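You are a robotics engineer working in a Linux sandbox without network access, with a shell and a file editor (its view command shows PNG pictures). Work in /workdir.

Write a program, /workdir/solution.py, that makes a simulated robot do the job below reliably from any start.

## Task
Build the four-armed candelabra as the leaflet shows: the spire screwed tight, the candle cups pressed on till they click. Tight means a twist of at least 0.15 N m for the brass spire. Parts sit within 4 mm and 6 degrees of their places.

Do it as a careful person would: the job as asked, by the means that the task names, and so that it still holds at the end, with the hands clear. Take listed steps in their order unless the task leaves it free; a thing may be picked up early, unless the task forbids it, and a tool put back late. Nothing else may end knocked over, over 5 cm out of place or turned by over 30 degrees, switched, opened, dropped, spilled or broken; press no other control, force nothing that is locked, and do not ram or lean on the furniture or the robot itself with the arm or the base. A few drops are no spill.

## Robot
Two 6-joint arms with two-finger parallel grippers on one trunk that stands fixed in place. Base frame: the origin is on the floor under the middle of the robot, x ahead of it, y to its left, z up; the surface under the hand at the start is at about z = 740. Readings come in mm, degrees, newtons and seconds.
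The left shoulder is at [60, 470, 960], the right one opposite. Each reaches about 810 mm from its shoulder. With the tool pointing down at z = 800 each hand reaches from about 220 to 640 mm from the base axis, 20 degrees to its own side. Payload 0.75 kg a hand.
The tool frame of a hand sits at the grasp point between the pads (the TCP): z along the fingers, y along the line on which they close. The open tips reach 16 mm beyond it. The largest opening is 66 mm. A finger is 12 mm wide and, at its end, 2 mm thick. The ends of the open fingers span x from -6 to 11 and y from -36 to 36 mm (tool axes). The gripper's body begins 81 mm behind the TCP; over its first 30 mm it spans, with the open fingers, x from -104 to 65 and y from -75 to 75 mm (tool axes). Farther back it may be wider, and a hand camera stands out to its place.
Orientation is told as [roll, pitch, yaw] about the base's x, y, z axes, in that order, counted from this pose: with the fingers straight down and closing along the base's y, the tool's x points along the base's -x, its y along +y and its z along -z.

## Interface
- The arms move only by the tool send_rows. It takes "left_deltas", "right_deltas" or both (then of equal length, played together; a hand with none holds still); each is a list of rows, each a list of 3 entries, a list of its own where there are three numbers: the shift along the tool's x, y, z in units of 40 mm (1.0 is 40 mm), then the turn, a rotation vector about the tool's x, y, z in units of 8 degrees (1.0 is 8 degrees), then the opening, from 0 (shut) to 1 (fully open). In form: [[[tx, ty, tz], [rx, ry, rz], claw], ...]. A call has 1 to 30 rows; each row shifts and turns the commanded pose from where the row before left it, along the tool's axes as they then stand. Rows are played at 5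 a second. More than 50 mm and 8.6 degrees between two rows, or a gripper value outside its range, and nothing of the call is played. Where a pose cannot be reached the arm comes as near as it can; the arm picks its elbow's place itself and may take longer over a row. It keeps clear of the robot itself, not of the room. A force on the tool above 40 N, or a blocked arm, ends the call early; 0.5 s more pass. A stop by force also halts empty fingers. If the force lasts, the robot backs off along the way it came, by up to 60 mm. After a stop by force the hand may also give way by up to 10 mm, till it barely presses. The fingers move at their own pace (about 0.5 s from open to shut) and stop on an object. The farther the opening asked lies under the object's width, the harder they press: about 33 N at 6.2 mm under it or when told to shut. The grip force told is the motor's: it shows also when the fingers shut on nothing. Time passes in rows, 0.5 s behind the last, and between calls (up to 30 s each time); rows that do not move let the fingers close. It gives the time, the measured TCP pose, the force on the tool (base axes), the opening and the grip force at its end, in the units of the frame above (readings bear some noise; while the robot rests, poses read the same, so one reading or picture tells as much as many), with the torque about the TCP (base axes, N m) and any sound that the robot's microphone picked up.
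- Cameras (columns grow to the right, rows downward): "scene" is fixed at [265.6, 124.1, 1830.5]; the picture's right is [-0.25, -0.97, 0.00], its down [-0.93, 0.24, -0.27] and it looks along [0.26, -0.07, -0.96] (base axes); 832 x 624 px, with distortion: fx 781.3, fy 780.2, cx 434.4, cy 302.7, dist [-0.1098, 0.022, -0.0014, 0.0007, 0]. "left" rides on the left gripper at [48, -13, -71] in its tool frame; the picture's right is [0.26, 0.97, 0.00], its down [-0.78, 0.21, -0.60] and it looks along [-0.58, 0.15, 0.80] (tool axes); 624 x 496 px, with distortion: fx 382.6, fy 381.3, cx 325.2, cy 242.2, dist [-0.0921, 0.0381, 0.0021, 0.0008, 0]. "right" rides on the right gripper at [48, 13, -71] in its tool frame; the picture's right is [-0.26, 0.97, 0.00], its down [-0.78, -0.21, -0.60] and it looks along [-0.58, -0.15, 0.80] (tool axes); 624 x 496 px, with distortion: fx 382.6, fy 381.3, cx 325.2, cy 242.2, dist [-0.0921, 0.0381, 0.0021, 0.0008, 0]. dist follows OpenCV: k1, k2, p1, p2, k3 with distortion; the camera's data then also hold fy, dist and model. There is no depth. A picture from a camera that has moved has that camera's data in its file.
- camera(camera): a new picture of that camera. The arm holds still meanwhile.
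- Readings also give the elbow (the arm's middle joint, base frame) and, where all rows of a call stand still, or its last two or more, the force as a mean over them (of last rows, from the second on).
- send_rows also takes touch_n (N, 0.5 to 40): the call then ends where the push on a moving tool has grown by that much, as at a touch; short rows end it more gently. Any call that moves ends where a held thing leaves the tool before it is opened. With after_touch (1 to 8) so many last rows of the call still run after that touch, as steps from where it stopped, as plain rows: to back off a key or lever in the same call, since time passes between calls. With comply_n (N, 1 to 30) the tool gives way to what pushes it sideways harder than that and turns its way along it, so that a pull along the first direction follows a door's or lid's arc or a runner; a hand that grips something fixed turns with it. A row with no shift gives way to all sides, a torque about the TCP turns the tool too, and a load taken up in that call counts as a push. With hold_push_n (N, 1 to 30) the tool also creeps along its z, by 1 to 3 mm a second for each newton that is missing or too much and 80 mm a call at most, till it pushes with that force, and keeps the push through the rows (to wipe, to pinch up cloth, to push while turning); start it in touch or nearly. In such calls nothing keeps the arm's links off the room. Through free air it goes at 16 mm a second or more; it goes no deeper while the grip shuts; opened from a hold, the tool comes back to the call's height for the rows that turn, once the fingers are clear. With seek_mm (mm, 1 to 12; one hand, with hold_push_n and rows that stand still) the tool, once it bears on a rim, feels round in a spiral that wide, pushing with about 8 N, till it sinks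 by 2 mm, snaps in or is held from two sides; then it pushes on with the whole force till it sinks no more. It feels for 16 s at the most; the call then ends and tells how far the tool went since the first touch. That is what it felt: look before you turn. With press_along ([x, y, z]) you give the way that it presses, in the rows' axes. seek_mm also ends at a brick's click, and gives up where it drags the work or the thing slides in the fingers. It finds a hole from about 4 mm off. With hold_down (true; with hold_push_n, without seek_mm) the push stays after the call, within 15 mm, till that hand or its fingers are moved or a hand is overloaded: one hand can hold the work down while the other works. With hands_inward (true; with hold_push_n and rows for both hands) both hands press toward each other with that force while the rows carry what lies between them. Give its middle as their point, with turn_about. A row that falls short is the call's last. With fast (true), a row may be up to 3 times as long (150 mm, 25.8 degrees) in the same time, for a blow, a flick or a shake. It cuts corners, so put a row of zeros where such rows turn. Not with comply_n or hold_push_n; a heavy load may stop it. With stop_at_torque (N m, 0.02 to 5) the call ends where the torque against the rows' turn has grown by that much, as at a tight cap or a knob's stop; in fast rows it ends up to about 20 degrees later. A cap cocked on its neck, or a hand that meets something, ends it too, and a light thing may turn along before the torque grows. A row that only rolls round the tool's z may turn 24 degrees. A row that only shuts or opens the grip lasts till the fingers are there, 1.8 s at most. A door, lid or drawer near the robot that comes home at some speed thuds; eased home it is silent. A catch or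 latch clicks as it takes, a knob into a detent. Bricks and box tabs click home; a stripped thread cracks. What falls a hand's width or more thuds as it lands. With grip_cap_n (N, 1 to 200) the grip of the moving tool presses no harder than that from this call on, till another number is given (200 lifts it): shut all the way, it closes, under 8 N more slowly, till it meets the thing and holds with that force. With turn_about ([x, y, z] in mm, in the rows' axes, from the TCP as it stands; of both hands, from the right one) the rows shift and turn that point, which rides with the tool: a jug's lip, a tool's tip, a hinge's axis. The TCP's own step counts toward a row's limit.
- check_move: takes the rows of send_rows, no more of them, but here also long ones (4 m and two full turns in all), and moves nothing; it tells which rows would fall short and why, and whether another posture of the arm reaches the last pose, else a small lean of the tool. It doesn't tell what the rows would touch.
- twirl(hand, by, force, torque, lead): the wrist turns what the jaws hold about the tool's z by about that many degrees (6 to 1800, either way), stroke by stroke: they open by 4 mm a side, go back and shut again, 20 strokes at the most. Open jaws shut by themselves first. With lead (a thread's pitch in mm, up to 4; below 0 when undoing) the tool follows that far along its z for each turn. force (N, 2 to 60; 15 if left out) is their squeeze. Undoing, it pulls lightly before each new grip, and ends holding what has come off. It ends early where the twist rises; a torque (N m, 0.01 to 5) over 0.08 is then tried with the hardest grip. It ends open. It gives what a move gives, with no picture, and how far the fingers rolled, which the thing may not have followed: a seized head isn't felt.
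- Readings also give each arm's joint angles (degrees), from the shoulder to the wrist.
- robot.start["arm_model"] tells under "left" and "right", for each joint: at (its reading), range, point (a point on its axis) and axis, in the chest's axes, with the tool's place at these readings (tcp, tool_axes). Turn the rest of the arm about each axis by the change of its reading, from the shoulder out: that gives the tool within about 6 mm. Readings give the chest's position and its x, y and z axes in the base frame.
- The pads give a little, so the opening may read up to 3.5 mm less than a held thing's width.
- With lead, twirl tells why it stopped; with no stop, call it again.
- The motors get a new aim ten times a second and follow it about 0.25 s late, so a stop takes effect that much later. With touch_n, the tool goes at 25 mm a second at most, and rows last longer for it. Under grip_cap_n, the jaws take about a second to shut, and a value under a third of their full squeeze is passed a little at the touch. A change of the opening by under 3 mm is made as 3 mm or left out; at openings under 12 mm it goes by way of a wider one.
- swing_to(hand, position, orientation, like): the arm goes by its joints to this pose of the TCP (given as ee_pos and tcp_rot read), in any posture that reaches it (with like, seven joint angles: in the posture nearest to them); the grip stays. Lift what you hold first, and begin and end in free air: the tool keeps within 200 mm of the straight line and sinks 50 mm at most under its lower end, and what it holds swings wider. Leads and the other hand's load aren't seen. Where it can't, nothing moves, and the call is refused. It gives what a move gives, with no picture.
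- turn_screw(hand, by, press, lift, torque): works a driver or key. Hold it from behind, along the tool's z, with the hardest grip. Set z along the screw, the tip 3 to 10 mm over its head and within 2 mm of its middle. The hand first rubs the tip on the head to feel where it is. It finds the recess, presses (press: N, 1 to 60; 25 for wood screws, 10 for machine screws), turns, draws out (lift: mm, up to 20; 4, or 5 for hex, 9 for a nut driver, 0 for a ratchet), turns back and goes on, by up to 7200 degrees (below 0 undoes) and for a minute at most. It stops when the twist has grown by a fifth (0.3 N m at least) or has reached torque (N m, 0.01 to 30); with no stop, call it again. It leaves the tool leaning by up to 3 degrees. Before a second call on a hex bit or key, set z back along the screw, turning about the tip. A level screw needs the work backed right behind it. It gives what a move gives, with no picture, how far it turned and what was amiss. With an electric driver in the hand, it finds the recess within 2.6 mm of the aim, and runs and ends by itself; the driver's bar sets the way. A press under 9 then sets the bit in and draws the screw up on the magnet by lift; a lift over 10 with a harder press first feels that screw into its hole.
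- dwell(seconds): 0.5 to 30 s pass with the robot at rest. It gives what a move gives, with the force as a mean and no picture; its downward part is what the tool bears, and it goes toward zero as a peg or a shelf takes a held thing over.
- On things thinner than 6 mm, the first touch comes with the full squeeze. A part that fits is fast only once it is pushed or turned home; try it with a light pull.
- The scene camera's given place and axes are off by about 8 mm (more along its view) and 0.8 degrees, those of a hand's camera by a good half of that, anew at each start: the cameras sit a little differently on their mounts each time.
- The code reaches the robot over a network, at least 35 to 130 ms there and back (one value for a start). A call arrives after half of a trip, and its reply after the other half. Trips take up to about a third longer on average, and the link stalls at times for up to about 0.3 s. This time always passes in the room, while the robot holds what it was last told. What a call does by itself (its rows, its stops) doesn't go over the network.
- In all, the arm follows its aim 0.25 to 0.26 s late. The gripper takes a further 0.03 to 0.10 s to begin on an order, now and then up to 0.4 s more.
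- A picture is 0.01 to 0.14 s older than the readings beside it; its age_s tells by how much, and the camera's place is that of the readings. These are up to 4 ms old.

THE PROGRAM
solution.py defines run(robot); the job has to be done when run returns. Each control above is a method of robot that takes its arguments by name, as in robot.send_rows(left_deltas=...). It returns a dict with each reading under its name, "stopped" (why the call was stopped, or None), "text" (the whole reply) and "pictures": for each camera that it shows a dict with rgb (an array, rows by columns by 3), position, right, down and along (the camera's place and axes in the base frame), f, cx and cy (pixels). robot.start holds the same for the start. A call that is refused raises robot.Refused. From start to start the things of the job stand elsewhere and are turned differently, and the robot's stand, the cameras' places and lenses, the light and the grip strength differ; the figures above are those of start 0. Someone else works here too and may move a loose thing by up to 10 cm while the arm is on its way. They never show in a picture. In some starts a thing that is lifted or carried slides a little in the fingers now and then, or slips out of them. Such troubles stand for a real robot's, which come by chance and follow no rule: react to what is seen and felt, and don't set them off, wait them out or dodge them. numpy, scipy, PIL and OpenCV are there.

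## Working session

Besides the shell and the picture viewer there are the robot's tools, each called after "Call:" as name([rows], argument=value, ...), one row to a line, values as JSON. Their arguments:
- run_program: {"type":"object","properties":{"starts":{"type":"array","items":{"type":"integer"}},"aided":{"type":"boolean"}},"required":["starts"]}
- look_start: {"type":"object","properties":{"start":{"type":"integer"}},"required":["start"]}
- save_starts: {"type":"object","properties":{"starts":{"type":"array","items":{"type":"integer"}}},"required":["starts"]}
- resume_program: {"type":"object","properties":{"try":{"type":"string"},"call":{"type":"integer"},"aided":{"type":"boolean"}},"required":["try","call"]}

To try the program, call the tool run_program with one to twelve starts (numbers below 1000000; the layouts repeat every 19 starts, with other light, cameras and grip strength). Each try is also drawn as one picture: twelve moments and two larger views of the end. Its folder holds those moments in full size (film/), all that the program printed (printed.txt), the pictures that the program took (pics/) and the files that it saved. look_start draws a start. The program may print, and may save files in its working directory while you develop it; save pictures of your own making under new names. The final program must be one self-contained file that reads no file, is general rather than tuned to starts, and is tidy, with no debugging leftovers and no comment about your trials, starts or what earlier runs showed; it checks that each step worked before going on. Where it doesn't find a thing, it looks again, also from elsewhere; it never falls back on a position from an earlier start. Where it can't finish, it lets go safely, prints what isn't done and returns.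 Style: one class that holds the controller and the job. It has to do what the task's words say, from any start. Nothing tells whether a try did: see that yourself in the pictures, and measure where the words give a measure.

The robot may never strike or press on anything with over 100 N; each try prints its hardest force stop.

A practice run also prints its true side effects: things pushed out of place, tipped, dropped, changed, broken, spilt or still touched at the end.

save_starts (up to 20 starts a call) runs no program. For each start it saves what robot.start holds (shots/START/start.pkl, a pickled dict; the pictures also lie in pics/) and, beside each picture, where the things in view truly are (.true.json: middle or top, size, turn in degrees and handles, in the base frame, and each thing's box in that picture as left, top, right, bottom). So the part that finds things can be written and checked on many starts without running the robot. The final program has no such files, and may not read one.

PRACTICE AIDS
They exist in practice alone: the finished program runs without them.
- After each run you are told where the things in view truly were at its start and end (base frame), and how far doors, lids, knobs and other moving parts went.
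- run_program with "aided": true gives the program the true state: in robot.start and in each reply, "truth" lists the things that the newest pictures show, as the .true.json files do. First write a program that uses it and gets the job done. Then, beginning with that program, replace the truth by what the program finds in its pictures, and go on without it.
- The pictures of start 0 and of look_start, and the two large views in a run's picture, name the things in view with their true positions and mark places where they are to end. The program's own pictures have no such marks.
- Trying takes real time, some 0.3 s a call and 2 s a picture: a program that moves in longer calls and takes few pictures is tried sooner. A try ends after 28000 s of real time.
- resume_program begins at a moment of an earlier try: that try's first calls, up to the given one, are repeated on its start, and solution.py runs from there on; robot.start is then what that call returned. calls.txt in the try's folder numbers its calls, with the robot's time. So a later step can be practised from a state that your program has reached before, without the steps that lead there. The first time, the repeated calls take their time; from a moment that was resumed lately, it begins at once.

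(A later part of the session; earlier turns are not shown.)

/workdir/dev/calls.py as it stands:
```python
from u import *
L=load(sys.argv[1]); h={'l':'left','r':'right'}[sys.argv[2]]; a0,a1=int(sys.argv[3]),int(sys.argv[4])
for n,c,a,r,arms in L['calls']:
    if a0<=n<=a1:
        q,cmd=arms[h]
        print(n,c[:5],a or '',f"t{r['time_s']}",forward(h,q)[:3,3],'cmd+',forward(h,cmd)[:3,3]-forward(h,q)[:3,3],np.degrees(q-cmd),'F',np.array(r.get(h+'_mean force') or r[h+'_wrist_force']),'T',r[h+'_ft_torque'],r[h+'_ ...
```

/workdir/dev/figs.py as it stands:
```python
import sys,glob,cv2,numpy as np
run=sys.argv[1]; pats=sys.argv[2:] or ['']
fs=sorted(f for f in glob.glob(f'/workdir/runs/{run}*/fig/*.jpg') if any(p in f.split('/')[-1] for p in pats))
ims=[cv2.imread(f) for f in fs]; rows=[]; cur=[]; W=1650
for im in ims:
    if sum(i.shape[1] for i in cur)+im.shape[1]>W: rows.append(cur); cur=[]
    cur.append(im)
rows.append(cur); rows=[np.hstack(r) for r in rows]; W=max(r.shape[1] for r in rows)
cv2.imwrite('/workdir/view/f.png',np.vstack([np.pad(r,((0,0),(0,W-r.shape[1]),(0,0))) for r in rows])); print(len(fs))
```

```bash
cd /workdir && cat src/a_kin.py src/c_shape.py src/c_sparts.py src/z_run.py
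```

```text
"""Builds the four-armed candelabra with two soft arms and three cameras.

The robot first calibrates its joints and cameras from its own pictures. It then finds the
parts by fitting their outlines to the pictures, and assembles them in the leaflet's order.
Lengths are in mm, angles in radians; a pose is a 4 x 4 matrix in the base frame.
"""
from contextlib import suppress
from copy import copy
from functools import cache, partial
from itertools import product
from types import SimpleNamespace

import cv2
import numpy as np
from scipy import ndimage, sparse
from scipy.interpolate import CubicSpline
from scipy.spatial import ConvexHull, cKDTree
from scipy.spatial.transform import Rotation

rad, invert = np.radians, np.linalg.inv
HANDS = ("left", "right")
SIDE = {"left": -1, "right": 1}
OTHER = {"left": "right", "right": "left"}
UP = np.array([0.0, 0.0, 1.0])
TABLE = 740.0
OPEN = 66.0

# ---------------------------------------------------------------- poses


def unit(v):
    v = np.asarray(v, float)
    return v / np.maximum(np.linalg.norm(v, axis=-1, keepdims=True), 1e-12)


def norm(v):
    return np.linalg.norm(v, axis=-1)


def turn(axis, angle):
    """Poses that turn about the x (0), y (1) or z (2) axis."""
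    angle = np.asarray(angle, float)
    out = np.tile(np.eye(4), angle.shape + (1, 1))
    i, j = (axis + 1) % 3, (axis + 2) % 3
    out[..., i, i] = out[..., j, j] = np.cos(angle)
    out[..., j, i] = np.sin(angle)
    out[..., i, j] = -np.sin(angle)
    return out


def shift(x, y, z):
    x, y, z = np.broadcast_arrays(x, y, z)
    out = np.tile(np.eye(4), x.shape + (1, 1))
    out[..., :3, 3] = np.stack([x, y, z], -1)
    return out


def pose_of(rotation, place):
    out = shift(*place)
    out[:3, :3] = rotation
    return out


def facing(z, x, place):
    """The pose with this z axis whose x axis is nearest to x."""
    z = unit(z)
    x = unit(x - z * np.dot(x, z))
    return pose_of(np.column_stack([x, np.cross(z, x), z]), place)


def carry(pose, points):
    return points @ np.swapaxes(pose[..., :3, :3], -1, -2) + pose[..., None, :3, 3]


def nudged(pose, step):
    """The pose shifted by step[:3] and turned about its origin by step[3:], in base axes."""
    return pose_of(Rotation.from_rotvec(step[3:]).as_matrix() @ pose[:3, :3], pose[:3, 3] + step[:3])


def step_between(start, end):
    spin = Rotation.from_matrix(end[:3, :3] @ start[:3, :3].T).as_rotvec()
    return np.r_[end[:3, 3] - start[:3, 3], spin]


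def angle_between(a, b):
    return np.arccos(np.clip(np.sum(unit(a) * unit(b), -1), -1, 1))


# ---------------------------------------------------------------- the arms

UPPER_ARM, ELBOW_CRANK, FOREARM, HAND_LENGTH = 305.9, rad(11.23), 300.0, 199.75
JOINT_MIN = rad([-170, -100, 16, -171, 8, -171])
JOINT_MAX = rad([170, 69.9, 174, 171, 122, 171])
FINGERS_DOWN = np.diag([-1.0, 1.0, -1.0])


def shoulder(hand):
    return np.array([60.0, -470.0 * SIDE[hand], 960.0])


def links(hand, q):
    """Poses of the elbow, the wrist and the tool for joint angles q (..., 6)."""
    q, s = np.asarray(q, float), SIDE[hand]
    crank = shift(UPPER_ARM * np.sin(ELBOW_CRANK), 0, UPPER_ARM * np.cos(ELBOW_CRANK))
    elbow = shift(*shoulder(hand)) @ turn(2, s * q[..., 0]) @ turn(1, q[..., 1]) @ crank
    elbow = elbow @ turn(1, q[..., 2] - np.pi / 2)
    wrist = elbow @ shift(FOREARM, 0, 0) @ turn(0, s * q[..., 3])
    tool = wrist @ turn(1, q[..., 4]) @ turn(0, s * q[..., 5]) @ shift(HAND_LENGTH, 0, 0)
    return elbow, wrist, tool @ turn(1, np.pi / 2)


def forward(hand, q):
    return links(hand, q)[2]


def inverse(hand, tool):
    """Joint angles for tool poses, with the wrist bent forward; NaN beyond the arm's length."""
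    s = SIDE[hand]
    w = tool[..., :3, 3] - HAND_LENGTH * tool[..., :3, 2] - shoulder(hand)
    bearing, r, d = np.arctan2(w[..., 1], w[..., 0]), norm(w[..., :2]), norm(w)
    with np.errstate(invalid="ignore"):
        at_shoulder = np.arccos((UPPER_ARM**2 + d**2 - FOREARM**2) / (2 * UPPER_ARM * d))
        at_elbow = np.arccos((UPPER_ARM**2 + FOREARM**2 - d**2) / (2 * UPPER_ARM * FOREARM))
    q2 = np.arctan2(r, w[..., 2]) - at_shoulder - ELBOW_CRANK
    q3 = np.pi - at_elbow + ELBOW_CRANK
    m = turn(1, np.pi / 2 - q2 - q3) @ turn(2, -bearing) @ tool @ turn(1, -np.pi / 2)
    q4, q6 = np.arctan2(m[..., 1, 0], -m[..., 2, 0]), np.arctan2(m[..., 0, 1], m[..., 0, 2])
    q5 = np.arccos(np.clip(m[..., 0, 0], -1, 1))
    return np.stack([s * bearing, q2, q3, s * q4, q5, s * q6], -1)


def jacobian(hand, q):
    """How the tool's place and turn follow each joint (6 x 6)."""
    tool, moved = forward(hand, q), forward(hand, q + 1e-5 * np.eye(6))
    return np.column_stack([step_between(tool, m) for m in moved]) / 1e-5


def gravity_torque(hand, q, load=0.0):
    """Rough torque on each joint, in N m, of the arm's own weight and of so many kg at the tool."""
    def energy(angles):
        elbow, wrist, tool = links(hand, angles)
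        gripper = tool[..., 2, 3] - 110 * tool[..., 2, 2] - 8 * tool[..., 2, 0]
        return 9.81e-3 * (0.83 * elbow[..., 2, 3] + 0.48 * wrist[..., 2, 3] + 0.7 * gripper + load * tool[..., 2, 3])
    q = np.asarray(q, float)[..., None, :]
    return (energy(q) - energy(q + 1e-4 * np.eye(6))) / 1e-4


def read_pose(reply, hand):
    spin = Rotation.from_euler("xyz", reply[hand + "_tcp_rot"], degrees=True).as_matrix()
    return pose_of(spin @ FINGERS_DOWN, reply[hand + "_ee_pos"])


def read_joints(reply, hand):
    """Motor angles, refined beyond their rounding by the finer reading of the tool's place."""
    q = rad(np.delete(reply[hand + "_joint angles"], 2))
    weight = 1 / np.r_[[0.07] * 3, rad([0.04] * 9)]
    lever = np.vstack([jacobian(hand, q), np.eye(6)])
    miss = np.r_[step_between(forward(hand, q), read_pose(reply, hand)), np.zeros(6)]
    return q + np.linalg.lstsq(lever * weight[:, None], miss * weight, rcond=None)[0]


# ---------------------------------------------------------------- shapes of the parts

GRAIN = 0.9


def lattice(*axes):
    return np.stack(np.meshgrid(*axes, indexing="ij"), -1).reshape(-1, len(axes))


def skin(rings, square=False, grain=GRAIN):
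    """Surface points and normals of rings: centre (3), axis (3), radius, radial and axial normal."""
    count = 4 * (1.7 * rings[:, 6] / grain + 1).astype(int)
    angle = np.concatenate([2 * np.pi * (np.arange(n) + 0.5) / n for n in count])[:, None]
    rings = np.repeat(rings, count, 0)
    spoke = out = np.cos(angle) * np.cross([0, 1, 0], rings[:, 3:6]) + np.sin(angle) * [0, 1, 0]
    if square:
        spoke = spoke / np.abs(spoke).max(1, keepdims=True)
        out = np.trunc(spoke)
    return rings[:, :3] + rings[:, 6:7] * spoke, rings[:, 7:8] * out + rings[:, 8:9] * rings[:, 3:6]


def turned(profile, at=(0, 0, 0), square=False):
    """A round or square solid from its outline (radius, height, radius, ...), from the bottom up."""
    def rings_of(places, normals):
        return np.c_[np.outer(places[:, 1], UP) + at, np.tile(UP, (len(places), 1)), places[:, 0], normals]

    profile = np.reshape(profile, (-1, 2)).astype(float)
    sides = np.diff(profile, axis=0)
    outward = unit(sides) @ [[0, -1], [1, 0]]
    count = (norm(sides) / GRAIN).astype(int) + 1
    places = np.concatenate([np.linspace(a, a + d, 2 * n + 1)[1::2] for a, d, n in zip(profile, sides, count)])
    rings = rings_of(places, np.repeat(outward, count, 0))
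    convex = np.sum(sides[1:] * outward[:-1], 1) < 0
    corners, before = skin(rings_of(profile[1:-1], outward[:-1])[convex], square)
    creases = [np.c_[corners, before, skin(rings_of(profile[1:-1], outward[1:])[convex], square)[1]]]
    walls = rings[rings[:, 7] > 0.2]
    for x, y in [(1, 1), (1, -1), (-1, 1), (-1, -1)] * square:
        faces = [np.outer(walls[:, 7], way) + np.outer(walls[:, 8], UP) for way in ([x, 0, 0], [0, y, 0])]
        creases.append(np.hstack([walls[:, :3] + np.outer(walls[:, 6], [x, y, 0])] + faces))
    return SimpleNamespace(skin=np.hstack(skin(rings, square)), creases=np.vstack(creases),
                           rings=walls[:0] if square else walls)


def tube(path, radius):
    """A bent rod through these (x, z) points."""
    path = np.insert(np.reshape(path, (-1, 2)), 1, 0, axis=1).astype(float)
    along = np.r_[0, np.cumsum(norm(np.diff(path, axis=0)))]
    curve, marks = CubicSpline(along, path), np.arange(0, along[-1], GRAIN)
    rings = np.c_[curve(marks), unit(curve(marks, 1)), np.tile([radius, 1, 0], (len(marks), 1))]
    return SimpleNamespace(skin=np.hstack(skin(rings)), creases=np.zeros((0, 9)), rings=rings)


def bar(low, high, grain=GRAIN):
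    """A box between two corners."""
    points = lattice(*[np.linspace(a, b, int((b - a) / grain) + 2) for a, b in zip(low, high)])
    out = (points == high).astype(float) - (points == low)
    faces = np.abs(out).sum(1)
    edges = out[faces == 2]
    first = edges * (np.abs(edges).cumsum(1) == 1)
    return SimpleNamespace(skin=np.c_[points, unit(out)][faces > 0], rings=np.zeros((0, 9)),
                           creases=np.c_[points[faces == 2], first, edges - first])


def moved(piece, pose):
    def move(table):
        turned_columns = [table[:, i:i + 3] @ pose[:3, :3].T for i in range(3, min(table.shape[1], 9), 3)]
        return np.hstack([carry(pose, table[:, :3])] + turned_columns)
    return SimpleNamespace(skin=move(piece.skin), creases=move(piece.creases),
                           rings=np.c_[move(piece.rings[:, :6]), piece.rings[:, 6:]])


def cropped(piece, centre, radius):
    return SimpleNamespace(**{key: table[norm(table[:, :3] - centre) < radius] for key, table in vars(piece).items()})


def thinned(points, spacing):
    return points[np.sort(np.unique(np.floor(points[:, :3] / spacing) @ [1e8, 1e4, 1], return_index=True)[1])]


def solid(pieces, folds=1, rod=False):
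    """Joins pieces. It looks the same after so many turns about z (0: round), and may have the steel rod on z.

    The core lies just under the skin and tells what the solid hides."""
    shape = SimpleNamespace(**{key: np.vstack([getattr(p, key) for p in pieces]) for key in ("skin", "creases", "rings")},
                            folds=folds, rod=rod)
    shape.core = thinned(shape.skin[:, :3] - 1.3 * shape.skin[:, 3:], 0.9).astype(np.float32)
    shape.cloud, shape.screen = thinned(shape.skin, 2.5), thinned(shape.core, 2.0)
    shape.inner = (shape.cloud[:, :3] - 2 * shape.cloud[:, 3:])[::len(shape.cloud) // 120 + 1]
    low, high = shape.cloud[:, :3].min(0), shape.cloud[:, :3].max(0)
    shape.middle = (low + high) / 2
    shape.reach = norm(shape.cloud[:, :3] - shape.middle).max()
    return shape


SOCKET, PIN, TENON = 29.0, 72.0, 22.0
QUARTERS = turn(2, np.arange(4) * np.pi / 2)
TRAY_HALF, FELT, RIM = np.array([120.3, 360.3]), 12.0, 7.2
RACK_PLACE, RACK_HOLES = shift(-10, 250, 46), (-75, -25, 25, 75)
PEGS = [(85, -140 - 60 * i, 3, 12) for i in range(4)] + [(95, 90, 3, 12), (90, 150, 4, 12), (75, 235, 4, 14), (80, 320, 4, 14)] \
    + [(x, y, 6, 15) for x in (-80, 5) for y in (-190, -280)]


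def make_tray():
    (x, y), pegs = TRAY_HALF, [turned([r, 0, r, h, 0, h], (x, y, FELT)) for x, y, r, h in PEGS]
    rims = [bar((x - RIM, -y, 0), (x, y, FELT), 2), bar((-x, y - RIM, 0), (x, y, FELT), 2)]
    return solid(rims + [moved(rim, QUARTERS[2]) for rim in rims] + pegs + [moved(SHAPES["rack"], RACK_PLACE)])


def make_shapes():
    def hole(x, y, z, half):
        return turned([half + 1, z, half, z, half, z - 1], (x, y, 0), square=True)

    socket = [turned([0, 0, 9.4, 0, 9.4, 26.7, 0, 26.7], (SOCKET, 0, 0)), hole(SOCKET, 0, 26.7, 4.2), bar((12, -3, 6), (20.5, 3, 22.5))]
    return dict(
        rack=solid([bar((-12, -95, -32), (12, 95, 0), 1.2)] + [hole(0, y, 0, 4.4) for y in RACK_HOLES], folds=2),
        foot=solid([turned([0, 0, 62.5, 0, 62.5, 6, 61.5, 8.5, 55, 11, 45, 18, 28, 25, 15.5, 29.5, 15.3, 34, 0, 34]),
                    turned([3.5, 34, 3.5, 164, 2.4, 171], square=True), turned([3, 169, 3, 186, 0, 186])], folds=4, rod=True),
        stem=solid([turned([5, 1, 5, 0, 14, 0, 14.3, 3, 10.8, 5.8, 10.1, 9.7, 15.3, 15, 18, 21.3, 18.7, 27.7, 17, 34.8, 12.9, 45.8,
                            9.8, 55, 9.8, 59, 12.6, 63.5, 13.4, 66, 5, 66, 5, 65])], folds=0),
        hub=solid([turned([0, 0, 12.4, 0, 12.4, 40, 0, 40]), hole(0, 0, 40, 3.7)]
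                  + [moved(piece, quarter) for quarter in QUARTERS for piece in socket], folds=4),
        knop=solid([turned([4.9, 1, 4.9, 0, 12, 0, 12, 3, 9.7, 5.5, 13.2, 12, 14.3, 17, 13.2, 22, 9.7, 28.5, 12, 31, 12, 34,
                            4.9, 34, 4.9, 33])], folds=0),
        spire=solid([turned([3.4, 1, 3.4, 0, 11.2, 0, 11.2, 14, 6.3, 19.7, 9.3, 26.3, 8.5, 29, 4.2, 36, 2.9, 46, 0.7, 58, 0, 58])],
                    folds=0),
        arm=solid([turned([0, -22, 3.1, -22, 4, -20.5, 4, 0], square=True),
                   turned([0, 0, 7, 0, 7, 3.5, 6.5, 5.5, 6.5, 20.4, 4.4, 25, 1.5, 27.7, 0, 27.7]),
                   tube([6, 14.8, 16, 18.1, 25, 14.1, 30.1, 6.6, 33.9, -2, 41.2, -11.6, 52, -15, 62.4, -11.2, 69.5, -3.7, 72, 4.7], 3.5),
                   turned([3.5, 4.7, 6.7, 9, 6.8, 20, 9.4, 24, 9.4, 24.6, 3.5, 24.6, 3.5, 42, 1.3, 45.4, 0, 45.4], (PIN, 0, 0))],
                  folds=1),
        pan=solid([turned([4.3, 1, 4.3, 0, 10, 0, 18, 3, 24.1, 8.5, 24.1, 9, 18, 5, 7.9, 3, 7.9, 10, 4.3, 10, 4.3, 9])], folds=0),
        cup=solid([turned([4.5, 1, 4.5, 0, 8.8, 0, 8.8, 3.6, 6.9, 7, 7.6, 12.2, 12.4, 16.5, 12.7, 33.3, 15.6, 37.3, 15.6, 38, 11.6, 38,
                           10.3, 33, 10, 19, 0, 19])], folds=0))


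def run(robot):
    CandelabraBuilder(robot).build()
```

```bash
cd /workdir && cat src/f_room.py
```

```text
# ---------------------------------------------------------------- room to move

FAR, FIELD_CELL, GRAZE = 30.0, 1.5, 1.5
PEG = solid([turned([4, 0, 4, 13, 0, 13])])
STAND = [((-400, -900, 0), (205, 900, 800)), ((-400, -360, 0), (100, 360, 2000)),
         ((-50, 360, 0), (170, 580, 1000)), ((-50, -580, 0), (170, -360, 1000))]


def distance_to_shape(shape, pose, points):
    if not hasattr(shape, "field"):
        shape.corner = shape.skin[:, :3].min(0) - FAR - 2
        cells = np.rint((shape.skin[:, :3] - shape.corner) / FIELD_CELL).astype(int)
        empty = np.ones(cells.max(0) + int(FAR / FIELD_CELL) + 2, bool)
        empty[tuple(cells.T)] = False
        shape.field = np.minimum(ndimage.distance_transform_edt(empty, FIELD_CELL), FAR).astype(np.float32)
    cells = np.rint((carry(invert(pose), points) - shape.corner) / FIELD_CELL).astype(int)
    return shape.field.ravel()[np.ravel_multi_index(np.moveaxis(cells, -1, 0), shape.field.shape, mode="clip")]


def distance_to_box(frame, low, high, points):
    local = carry(invert(frame), points)
    beyond = np.maximum(low - local, local - high)
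    return norm(np.maximum(beyond, 0)) + np.minimum(beyond.max(-1), 0)


def distances(room, points):
    """How far points lie from the room's boxes, shapes and robot blocks; FAR at the most."""
    flat = points.reshape(-1, 3)
    out, (x, y, z) = np.full(len(flat), FAR), flat.T.copy()
    lowest, highest = flat.min(0, initial=np.inf), flat.max(0, initial=-np.inf)
    for low, high, measure in room:
        if (low < highest).all() and (high > lowest).all():
            near = np.flatnonzero((z < high[2]) & (z > low[2]) & (x > low[0]) & (x < high[0]) & (y > low[1]) & (y < high[1]))
            if len(near):
                out[near] = np.minimum(out[near], measure(flat[near]))
    return out.reshape(points.shape[:-1])


def obstacle(corners, measure):
    return corners.min(0) - FAR, corners.max(0) + FAR, measure


def shape_obstacle(shape, pose):
    return obstacle(carry(pose, shape.cloud[:, :3]), partial(distance_to_shape, shape, pose))


def box_obstacle(frame, low, high):
    return obstacle(carry(frame, lattice(*zip(low, high))), partial(distance_to_box, frame, np.array(low), np.array(high)))


def block_obstacle(shape, pose):
    def measure(points):
        return (carry(invert(pose), points) @ shape.planes[:, :3].T + shape.planes[:, 3]).max(1) - 8
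    return obstacle(carry(pose, shape.corners), measure)


def furniture(tray, leaflet):
    boxes = [(tray, (-900, -1500, -300), (900, 1500, -GRAZE)), (tray, (*-TRAY_HALF, -9), (*TRAY_HALF, FELT - GRAZE)),
             (leaflet @ turn(1, rad(30)), (-2, -228, -10), (150, 228, 305))] + [(np.eye(4), *box) for box in STAND]
    return [box_obstacle(*box) for box in boxes] + [shape_obstacle(PEG, tray @ shift(x, y, FELT)) for x, y, _, _ in PEGS]


def hand_probes(tip_spacing, spacing):
    """Points on the shut hand: place, how each follows the opening, and the room that it needs."""
    finger = surface(FINGERS[0])
    finger = np.vstack([thinned(finger[finger[:, 2] > -6], tip_spacing), thinned(finger[finger[:, 2] <= -6], spacing / 2)])
    body = thinned(np.vstack([surface(b) for b in GRIPPER]), spacing)
    need = np.interp(finger[:, 2], [-60, -10, 10], [6, 2.5, 0.7])
    return np.vstack([np.c_[finger * [1, side, 1], np.full(len(finger), side / 2), need] for side in (1, -1)]
                     + [np.c_[body, np.tile([0, 9], (len(body), 1))]])


HAND_PROBES, COARSE_PROBES = hand_probes(3.5, 17), hand_probes(9, 24)
HAND_CORNERS = np.insert(np.vstack([carry(pose, b.corners) for b, pose in hand_blocks(np.eye(4), 20)]), 3, 1, axis=1)
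FOREARM_PROBES = thinned(surface(FOREARM_BLOCK)[surface(FOREARM_BLOCK)[:, 0] > -220], 26)


def hand_points(tool, gap, probes=HAND_PROBES):
    return carry(tool, probes[:, :3] + np.outer(probes[:, 3], [0, gap, 0]))


def spare_room(room, hand, q, gap, probes=HAND_PROBES, load=None):
    """By how much an arm, and the points that it carries, have more room than they need, at each posture."""
    _, wrist, tool = links(hand, q)
    points = [hand_points(tool, gap, probes), carry(wrist, FOREARM_PROBES)] + ([] if load is None else [carry(tool, load)])
    need = np.r_[probes[:, 4], np.full(len(FOREARM_PROBES), 12), np.zeros(0 if load is None else len(load))]
    return (distances(room, np.concatenate(points, -2)) - need).min(-1)


# ---------------------------------------------------------------- grasps

# Where a part may be taken: a place, the width there, the fingers' headings and skews in degrees, and a merit.
EVERY_WAY, SKEWED = range(0, 360, 15), range(-75, 91, 15)
GRIP_SITES = dict(
    foot=[((0, 0, 48), 7, [0], [0], 0), ((0, 0, 60), 7, [0], [0], -0.3)],
    stem=[((0, 0, 27), 37.4, [0], [0], 0), ((0, 0, 58), 20, [0], [0], -0.8)],
    hub=[((0, 0, 33), 24.8, [0, 22, 45, 68], [0], 0), ((0, 0, 25), 24.8, [45], [0], 0),
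         ((SOCKET, 0, 17), 18.8, range(0, 360, 30), [0], -0.8)],
    knop=[((0, 0, 17), 28.6, [0], [0], 0)],
    spire=[((0, 0, 8), 22.4, [0], [0], 0), ((0, 0, 12), 22.4, [0], [0], 0), ((0, 0, 26.5), 18.6, [0], [0], -0.1)],
    arm=[((0, 0, 7), 13, EVERY_WAY, [0], 0), ((0, 0, 15), 13, EVERY_WAY, [0], 0), ((PIN, 0, 14), 13.6, EVERY_WAY, [0], -1.3)],
    pan=[((0, 0, 8.7), 48.2, [0], [0], 0)],
    cup=[((0, 0, 21), 25, [0], [0], 0), ((0, 0, 29), 25, [0], [0], 0), ((0, 0, 3), 17.6, [0], [0], -0.8)])
# Grasps that are only good enough to fetch a part from an awkward place.
ROUGH_SITES = dict(
    foot=[], pan=[((x, 0, 8.7), 48, [0], [0], 0) for x in (-3.5, 3.5)], hub=[((0, 0, 20), 40, [0, 45], [90], 0)],
    stem=[((0, 0, z), width, [0], SKEWED[2:9], 0) for z, width in ((24, 38), (32, 38), (57, 24))],
    knop=[((0, 0, 17), 34, [0], SKEWED, 0)],
    spire=[((0, 0, z), width, [0], SKEWED[1:10], 0) for z, width in ((5, 24), (9, 24), (26, 19), (38, 8))],
    arm=[((x, 0, z), width, [75, 90, 105, 255, 270, 285], [skew, -skew], merit) for x, z, width, skew, merit in (
        (0, -12, 8, 0, 0), (0, 20, 13, 0, 0), (PIN, 12, 14, 0, 0), (PIN, 33, 7, 0, -0.5), (31, 4.5, 7, 25, -0.5),
        (17, 18, 7, 90, -0.5), (52, -15, 7, 90, -0.5))],
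    cup=[((0, 0, z), width, [0], SKEWED, 0) for z, width in ((5, 20), (19, 38), (23, 32), (28, 32))])
PAD_MIDDLE = 3.0


def pinch(points, tool, opening):
    """Where fingers that close from this opening meet the points: the width, its middle and both contact patches."""
    x, y, z = carry(invert(tool), points).T
    low, high, slant = (np.interp(z, FINGER_SLICES[::-1, 0], FINGER_SLICES[::-1, i]) for i in (1, 2, 3))
    between = (z < 15.5) & (x > low) & (x < high) & (np.abs(y) - slant < opening / 2)
    if not between.any():
        return 0, 0, []
    x, y, z, slant = x[between], y[between], z[between], slant[between]
    ends = [np.max(side * y - slant) for side in (1, -1)]
    return sum(ends), (ends[0] - ends[1]) / 2, [np.c_[x, z][side * y - slant > end - 0.6] for side, end in zip((1, -1), ends)]


@cache
def grasps(kind, rough=False):
    """The ways to hold a part: the tool's pose on it, the width, the opening beforehand, a merit and a leeway."""
    shape, found = SHAPES[kind], []
    points, back = thinned(shape.skin, 1.3)[:, :3], shift(0, 0, -np.arange(0, 40, 8.0))
    depths, offside, spares = ([8, 12, 14.5], 0.4, [12, 7]) if rough else ([2, 6, 9, 12], 0, [16, 11, 8])
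    for place, width, headings, skews, merit in GRIP_SITES[kind] * (kind != "arm" or not rough) + ROUGH_SITES[kind] * rough:
        near = points[norm(points - place) < 50]
        for heading, skew, tilt, depth in lattice(headings, skews, range(0, 170, 10), depths):
            for roll in (0, 180):
                tool = shift(*place) @ turn(2, rad(heading)) @ turn(0, rad(skew)) @ turn(1, rad(180 + tilt)) @ turn(2, rad(roll))
                tool = tool @ shift(-PAD_MIDDLE * (kind != "spire" or tilt > 0), 0, -depth)
                gap, middle, patches = pinch(near, tool, width + 12)
                if abs(middle) > 0.7 + 10 * offside or not 0.9 * width - 1 - 20 * offside < gap < width + 7:
                    continue
                tool, contact = tool @ shift(0, middle * rough, 0), np.vstack(patches)
                askew, outermost = norm(patches[0].mean(0) - patches[1].mean(0)), max(p[:, 1].mean() for p in patches)
                if askew > max(3, offside * gap) or not -14 < outermost < 13 + 2 * rough:
                    continue
                for opening in np.minimum(gap + np.array(spares), OPEN):
                    if distance_to_shape(shape, np.eye(4), hand_points(tool @ back, opening, COARSE_PROBES)).min() > 2.2:
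                        shallow = np.interp(outermost, [-14, -4, 6, 9, 12, 15], [0.5, 0, 0, 0.25, 1.2, 2.5])
                        firm = 0.1 * min(norm(contact.std(0)), 4) - 3 * rough * askew / gap
                        found.append((tool, gap, opening, merit + firm - shallow + (opening - gap) / 25, 2.0 * rough))
                        break
    return found


def grasp_table(found):
    return SimpleNamespace(**dict(zip(("tools", "widths", "openings", "merits", "leeways"), map(np.array, zip(*found)))))


def symmetries(kind):
    return turn(2, np.arange(0, 2 * np.pi - 1e-6, 2 * np.pi / (SHAPES[kind].folds or 36)))


def nearest_like(kind, pose, other):
    """Among the poses at which a part looks as at this one, the nearest to the other."""
    folds, between = SHAPES[kind].folds, invert(pose) @ other
    angle = np.arctan2(between[1, 0] - between[0, 1], between[0, 0] + between[1, 1])
    return pose @ turn(2, np.round(angle * folds / (2 * np.pi)) * 2 * np.pi / folds if folds else angle)


# The leans, in degrees, at which a part rests on a flat top.
RESTS = dict(foot=[0], stem=[0, 90], hub=[0], knop=[0, 90], spire=[0, 95], arm=[90, -90], pan=[0], cup=[0, 78])
WAITING_PLACES = [(290, 120), (290, -170), (330, 290), (330, -300), (470, 0)]
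MASS = dict(foot=0.6, stem=0.3, hub=0.35, knop=0.12, spire=0.08, arm=0.09, pan=0.05, cup=0.06)
STROKE, TIGHT, THREAD, PITCH, SPIRE_OPENING = rad(160), 0.15, 6.0, 1.0, 38.0
HOVER, LIFT, REGRASP, MOUTH_RANGE, PECK, PUSHING_GAP = 48.0, 40.0, 2.0, 48.0, 6.0, 13.0
EASY_REACH = 640.0
JOINT_LEVERS = np.array([600.0, 600.0, 450.0, 200.0, 220.0, 120.0])


def is_far(part):
    return min(norm(part.pose[:3, 3] - shoulder(hand)) for hand in HANDS) > EASY_REACH


def remoteness(kind, pose):
    """How far a pose is from the shoulder on whose side of the tray parts of this kind mostly lie."""
    return norm(pose[:3, 3] - shoulder("left" if kind == "arm" else "right"))


# How high a part stays before it is screwed or pressed home.
PROUD = dict(spire=THREAD, cup=7.0)
# How each part sits on its host, and how far it slides on.
SEATS = dict(stem=("foot", shift(0, 0, 34)[None], 152), hub=("foot", shift(0, 0, 100)[None], 86),
             knop=("foot", shift(0, 0, 140)[None], 46), spire=("foot", shift(0, 0, 174)[None], 12),
             arm=("hub", QUARTERS @ shift(SOCKET, 0, 26.7), TENON), pan=("arm", shift(PIN, 0, 24.6)[None], 20.8),
             cup=("arm", shift(PIN, 0, 34.6)[None], 10.8))
```

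```bash
cd /workdir && awk -F'[][]' '$2>=215 && $2<=330' runs/035_start49/log.txt | cut -c1-220; echo; cat runs/035_start49/printed.txt | head
```

```text
[219]   work sup 0.31 0.31 n 346  [0.  0.2 0.1][ 0.1 -0.1 -0.2] slack [0.  1.4 0.4]
[219]   SEATED knop 0.4 sup 0.43/410 fill 0.93 [0.6 0.9 0.4][-0.1  0.1 -0. ]
[219] take cup [656. -58. 765.] right tilt 40 at [-10.   0.  36.] w 29.4 score 0.5 seat t=759
[225]   refit cup [1.15, 1.15, 0.31, 1.22] [-0.7  0.8  0.5][-0.5  0.6  0.7] low 2.1
[229]   gripped 28.8
[231]   held cup gap 28.8 moved 1.8 sup 0.43/114 max 0.44  [-1.4  0.3 -0.3][-0.2 -0.7  0.3]
[231]   set down [ 335. -300.  740.] tool 41 lean 0
[233]   held cup gap 28.1 moved 0.8 sup 0.34/111 max 0.36  [ 0.3  0.4 -0.3][-0.2  0.7  0.1]
[235]   let go gap 28.1
[238] take arm [563. -80. 764.] right tilt 40 at [-5.  9.  0.] w 13.3 score -2.4 seat t=801
[243]   refit arm [0.84, 0.83, 1.01] [ 0.4  0.4 -0.7][0.2 0.4 0.3] low 2.3
[246]   gripped 13.7
[248]   held arm gap 13.4 moved 8.6 sup 0.52/89 max 0.52  [-2.6  0.6  1.6][-1.7 -2.3 -2.5]
[250]   held arm gap 13.4 moved 10.3 sup 0.14/232 max 0.39 SWITCH 0.39/240 [-4.4  1.5  3.1][-1.8 -1.5 -2.4]
[253]   held arm gap 13.4 moved 8.3 sup 0.31/104 max 0.34  [ 0.2 -0.4 -0.6][-0.1  5.9  2.1]
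[256]   held arm gap 13.4 moved 9.3 sup 0.31/282 max 0.31  [-1.5 -0.7 -1.5][0.6 7.4 2.5]
[256] TROUBLE the arm has shifted in the fingers | advance fetch free_up rake_nearer check_slip
[256]   set down [506. -78. 762.] tool 34 lean 90
[258]   held arm gap 13.4 moved 3.4 sup 0.38/107 max 0.38  [ 1.1 -0.2  0.5][-1.8  1.2 -1.2]
[260]   let go gap 13.3
[263] take arm [508. -78. 761.] right tilt 18 at [-3. 12.  8.] w 13.4 score -2.4 seat t=871
[270]   refit arm [0.77, 0.77, 0.82] [1.4 0.2 3.1][-8.3  0.7 -0.9] low 2.1
[272]   refit arm [0.79, 0.79, 0.98] [-0.3  0.3 -0.3][-0.5 -1.   0.3] low 2.5
[275]   gripped 14.6
[277]   held arm gap 14.6 moved 8.5 sup 0.34/135 max 0.34  [1.2 0.3 2.4][-4.3 -1.3 -1.1]
[279]   held arm gap 14.6 moved 9.4 sup 0.40/296 max 0.40  [0.9 0.6 3.3][-4.3 -1.  -1.2]
[282]   held arm gap 14.6 moved 1.3 sup 0.30/134 max 0.35  [ 0.3 -0.2 -0.9][ 0.2  0.2 -0.1]
[282] SHOVE spire [684. -81. 756.] right [  -0.5 -140.    -0.3] 41
[287]    STOP send_rows stopped in row 4 (right hand): the held thing left the tool; the commanded pose is now the measured one
[287] TROUBLE the arm has slipped out | advance fetch free_up rake_nearer shove shove moved lose
[287] STOCK 2
[323] search 15 (0.7,) 8s arm[617 -45 766] spire[672 -89 756] missing {}
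```

```bash
cd /workdir && awk -F'[][]' '$2>=440 && $2<=500' runs/035_start46/log.txt | cut -c1-220; cd dev; python3 calls.py 035_start46 l 468 480
```

```text
[443]   held arm gap 13.7 moved 1.1 sup 0.27/182 max 0.29  [ 0.2 -0.2 -0.3][0.2 0.  0.5]
[443]   work sup 0.27 0.28 n 358  [ 0.1 -0.9 -0.6][-0.1 -0.  -0.9] slack [-0.6 -0.7  0.6]
[443]   sight seat 0.23/227 [0.5 0.1 0.1][0.1 0.1 0. ] held 0.31/274 [ 0.1 -0.2 -0.2][0.2 0.4 0.2] at [-0.5  1.1 11.8]
[447]   held arm gap 13.7 moved 0.9 sup 0.33/190 max 0.33  [ 0.  -0.1 -0.3][ 0.2 -0.6 -0. ]
[447]   work sup 0.28 0.27 n 345  [ 0.1 -0.2 -0.1][-0.  -0.1 -0.2] slack [-1.  -0.6  0.4]
[447]   sight seat 0.21/219 [0.1 0.  0.3][0.2 0.3 0.2] held 0.33/284 [ 0. -0. -0.][0.2 0.3 0.1] at [1.4 0.2 5.1]
[451]   held arm gap 13.7 moved 2.7 sup 0.32/200 max 0.32  [ 0.2 -0.  -0.1][-0.2 -2.7  1.2]
[451]   work sup 0.28 0.27 n 336  [-0.2 -0.2  0. ][-0.  -0.   0.1] slack [-0.8 -0.4  0.4]
[451]   sight seat 0.20/218 [0.3 0.1 0.4][0.1 0.4 0.1] held 0.30/303 [-0.  -0.1  0. ][-0.2 -0.2  0.3] at [-1.5 -0.3 -1.9]
[451]   WITHDRAW 27.0
[454]   held arm gap 13.7 moved 2.8 sup 0.31/197 max 0.31  [ 0.1 -0.  -0.2][-1.9  0.8 -0.5]
[454]   work sup 0.28 0.28 n 339  [ 0.1  0.5 -0.1][-0. -0. -0.] slack [-1.  -0.9  0.2]
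[454]   sight seat 0.21/217 [0.2 0.1 0.3][0.1 0.2 0.1] held 0.31/302 [-0.   0.   0.1][-0.4  0.1 -0. ] at [-1.1  2.1  4.4]
[458]   held arm gap 13.7 moved 2.6 sup 0.32/199 max 0.32  [ 0.1 -0.1 -0.1][ 0.6 -1.7  1.1]
[458]   work sup 0.29 0.28 n 333  [ 0.1 -0.5  0.2][-0.  -0.   0.1] slack [-0.5 -0.3  0.2]
[458]   sight seat 0.21/218 [0.1 0.1 0.2][0.1 0.1 0.1] held 0.31/305 [ 0. -0.  0.][ 0.1  0.1 -0.1] at [-1.2 -0.3 -3.7]
[458]   ENTERED
[461]   slide 22.0 [-1.2 -0.3 18.3] [-2.1 -0.2 11.2] [-1.9  1.5  4.6] [-1.9  0.7 -0.2]
[463]   held arm gap 13.7 moved 0.7 sup 0.32/214 max 0.33  [ 0.2  0.  -0.2][-0.4 -1.2 -0.4]
[463]   HOME [-1.1  0.5 -0.2]
[463]   let go gap 13.7
[468]   work sup 0.26 0.27 n 375  [ 0.2  1.2 -0.2][-0.  -0.   0.1] slack [-1.  -1.4 -0.1]
[468]   SEATED arm 0.1 sup 0.32/436 fill 0.98 [ 0.6 -0.4 -0.1][-0.1 -1.8 -0.2]
[468] take arm [344. 239. 749.] left tilt 43 at [ 75. -10.  21.] w 16.9 score -2.1 seat t=1276
[474]   refit arm [0.87, 0.89, 0.78] [-0.6 -0.4 -0.4][-0.3  0.   0.2] low 1.6
[477]    STOP send_rows stopped in row 7 (left hand): the force on the tool passed its limit at 41 N (the readings are from after the stop); the commanded pose is now the measured one
[477] TROUBLE the left arm was stopped: stopped in row 7 (left hand): the force on the tool passed its limit at 41 N (the readings are from after the stop); the commanded pose is now the measured one | advance fetch take
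[477] STOCK 2
469 send_  t876.9 [240.5  72.5 895.8] cmd+ [ 1.7 -0.4 10.7] [ 0.1  1.5 -0.1 -0.2 -0.2 -0.2] F [ 2.9 -3.6 -4.7] T [0.09, -0.11, 0.1] 30.8 
470 swing {'hand': 'left', 'position': [242.2246703905424, 72.10076613721023, 906.493579256937], 'orientation': [-3.1325441439324253, 77.00420707168294, 73.6385669973772], 'like': [42.61058137654704, 21.86095440090317, 0.0, 130.16106449938474, 110.5437761281594, 64.96560084581135, 26.073053872587163]} t877.8 [240.7  72.6 895.7] cmd+ [ 1.5 -0.5 10.8] [ 0.1  1.5 -0.1 -0.1 -0.2 -0.2] F [ 4.3 -3.4 -5.8] T [0.03, -0.11, -0.08] 30.8 
471 send_  t880.9 [392.4 305.1 827.5] cmd+ [7.1 0.6 6.1] [ 0.2  0.5  1.  -0.  -0.4 -0.6] F [-7.6  0.3  2.7] T [-0.12, 0.0, -0.08] 65.8 
473 send_  t887.0 [362.  340.  798.4] cmd+ [ 1.4 -1.8  5.6] [-0.3  1.1 -0.   0.5  0.1  0.1] F [ 5.5  1.6 -5.6] T [-0.12, -0.01, -0.05] 65.8 
475 send_  t888.7 [368.5 329.  778.7] cmd+ [ 6.1 -4.5  4.3] [-0.5  0.2  0.9  0.2 -0.3 -0.2] F [-4.3  1.8  5. ] T [0.08, 0.11, 0.05] 32.8 
476 send_  t890.0 [369.7 327.9 778.8] cmd+ [ 5.3 -4.5  4.3] [-0.5  0.3  0.7 -0.  -0.2 -0.4] F [-4.7  1.7  2.4] T [-0.01, -0.09, -0.03] 32.8 
477 send_  t892.1 [378.4 318.2 765.8] cmd+ [ 6.7 -8.5  0.1] [-1.3 -0.7  1.5 -0.7  0.   0.6] F [-19.4  14.6  29.6] T [0.17, 0.05, 0.05] 32.5 stopped in row 7 (left hand): the force on the tool passed its limit at 41 N (the readings are from after the stop); the commanded pose is now the measured one
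478 swing {'hand': 'left', 'position': [382.42711600855307, 316.84775131835846, 771.6374314706951], 'orientation': [-21.022008635614352, -41.340416996052554, -21.03872222120248], 'like': [10.22369201475858, 25.10864393835789, 0.0, 144.19109485280518, 130.43427046765717, 37.946148429924406, -146.38993038363475]} t893.0 [378.4 318.3 765.9] cmd+ [ 4.  -1.5  5.8] [-0.   0.8  0.2 -0.  -0.3  0. ] F [ 0.1 -0.2 -3.7] T [-0.01, -0.11, -0.02] 32.8 
479 send_  t898.3 [ 321.1  334.5 1034.5] cmd+ [ 1.2 -3.3 10.8] [-0.5  1.1  1.1 -0.  -0.1 -0.4] F [ 0.6  1.4 -4.3] T [-0.09, 0.0, -0.07] 65.8 
```

```bash
cd /workdir && python3 dev/figs.py 035_start46 0474_ && ls runs/035_start46/pics | sed -n 1,400p | tr '\n' ' ' | cut -c1-1500; awk -F'[][]' '$2>=477 && $2<=560' runs/035_start46/log.txt | cut -c1-220 | head -20
```

```text
1
000_left.json 000_left.png 000_right.json 000_right.png 000_scene.json 000_scene.png 007_left.json 007_left.png 010_left.json 010_left.png 012_left.json 012_left.png 015_left.json 015_left.png 017_left.json 017_left.png 020_left.json 020_left.png 023_left.json 023_left.png 026_left.json 026_left.png 028_left.json 028_left.png 032_right.json 032_right.png 035_right.json 035_right.png 037_right.json 037_right.png 040_right.json 040_right.png 042_right.json 042_right.png 045_right.json 045_right.png 048_right.json 048_right.png 051_right.json 051_right.png 053_right.json 053_right.png 056_scene.json 056_scene.png 059_left.json 059_left.png 061_left.json 061_left.png 067_right.json 067_right.png 079_right.json 079_right.png 081_left.json 081_left.png 087_left.json 087_left.png 089_left.json 089_left.png 096_left.json 096_left.png 100_left.json 100_left.png 101_right.json 101_right.png 103_left.json 103_left.png 104_right.json 104_right.png 107_left.json 107_left.png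 108_right.json 108_right.png 116_left.json 116_left.png 117_right.json 117_right.png 121_left.json 121_left.png 122_right.json 122_right.png 127_left.json 127_left.png 129_left.json 129_left.png 135_left.json 135_left.png 140_left.json 140_left.png 141_right.json 141_right.png 144_left.json 144_left.png 145_right.json 145_right.png 147_left.json 147_left.png 148_right.json 148_right.png 154_left.json 154_left.png 155_right.json 155_right.png 159_left.json 159_left.png 160_right.json 160_right.png 166_left.json 166_lef
[477]    STOP send_rows stopped in row 7 (left hand): the force on the tool passed its limit at 41 N (the readings are from after the stop); the commanded pose is now the measured one
[477] TROUBLE the left arm was stopped: stopped in row 7 (left hand): the force on the tool passed its limit at 41 N (the readings are from after the stop); the commanded pose is now the measured one | advance fetch take
[477] STOCK 2
[512] search 15 (0.7,) 5s missing {}
[512] take arm [343. 239. 748.] left tilt 43 at [ 75. -10.  21.] w 16.9 score -1.8 seat t=1357
[516]   refit arm [0.69, 0.71, 0.79] [-0.  -0.1 -0.4][-0.2  0.3  0.7] low 2.5
[520]   gripped 16.8
[522]   held arm gap 16.2 moved 12.3 sup 0.09/126 max 0.18 SWITCH 0.18/132 [ 0.3 -0.1  6. ][-4.6 -0.1  1.4]
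[524]   held arm gap 16.2 moved 7.0 sup 0.12/282 max 0.18 SWITCH 0.18/289 [ 2.5 -0.7  3.7][1.  1.8 2. ]
[529]   held arm gap 13.4 moved 7.9 sup 0.30/293 max 0.31  [2.6 0.1 0.8][-3.2 -5.6  1.1]
[531]   held arm gap 13.4 moved 0.5 sup 0.30/295 max 0.33  [ 0.2 -0.1 -0.4][-0.3 -0.4  0.1]
[531]   NOT HOME [ 2.7  2.8 28.2]
[531]   WITHDRAW 38.0
[532] TROUBLE the arm has shifted in the fingers | advance deliver install put_on enter enter sight sight check_slip
[538]   held arm gap 13.4 moved 0.8 sup 0.31/300 max 0.33  [ 0.1  0.  -0.1][-0.2 -0.1 -0.7]
[538]   work sup 0.26 0.28 n 440  [0.1 0.2 0.1][-0.  -0.   0.1] slack [ 0.2 -0.7  0.3]
[538]   sight seat 0.24/404 [ 0.1 -0.2  0.1][-0.1  0.6 -0.3] held 0.31/448 [-0.1 -0.   0.1][-0.   0.1 -0. ] at [1.6 0.2 9.4]
[541]   held arm gap 13.4 moved 0.4 sup 0.34/304 max 0.34  [-0.  0.  0.][-0.1 -0.2 -0.1]
[541]   work sup 0.28 0.29 n 436  [-0.1  0.2 -0.1][ 0.  -0.1 -0. ] slack [ 0.4 -0.9  0.3]
[541]   sight seat 0.24/393 [-0.  -0.2  0.4][-0.1  0.5 -0.3] held 0.34/452 [-0.1  0.   0.3][0.1 0.1 0. ] at [-0.5  0.4  4.2]
```

View /workdir/view/f.png

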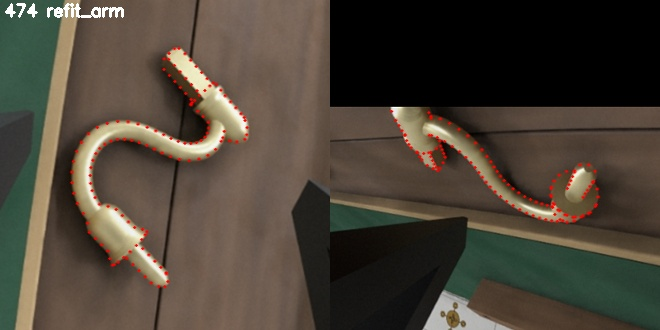

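```bash
cd /workdir && ls runs/035_start49 | head -50 | tr '\n' ' '; sed -n 280,290p runs/035_start49/calls.txt | cut -c1-300; python3 dev/figs.py 035_start49 0243_ 0248_ 0250_ 0253_ 0256_ 0272_ 0277_ 0279_ 0282_ 0323_
```

```text
calls.txt fig film film.png log.txt pics printed.txt solution.py state_104.pkl state_111.pkl state_123.pkl state_145.pkl state_147.pkl state_158.pkl state_182.pkl state_184.pkl state_197.pkl state_217.pkl state_219.pkl state_231.pkl state_238.pkl state_256.pkl state_263.pkl state_287.pkl state_323.pkl state_45.pkl state_55.pkl state_74.pkl state_93.pkl 280 577.2 s send_rows
281 578.3 s send_rows
282 578.4 s camera
283 580.2 s send_rows
284 582.3 s send_rows
285 584.1 s send_rows
286 586.1 s send_rows
287 588.0 s send_rows
288 588.8 s swing_to
289 593.5 s send_rows
290 594.4 s swing_to
11
```

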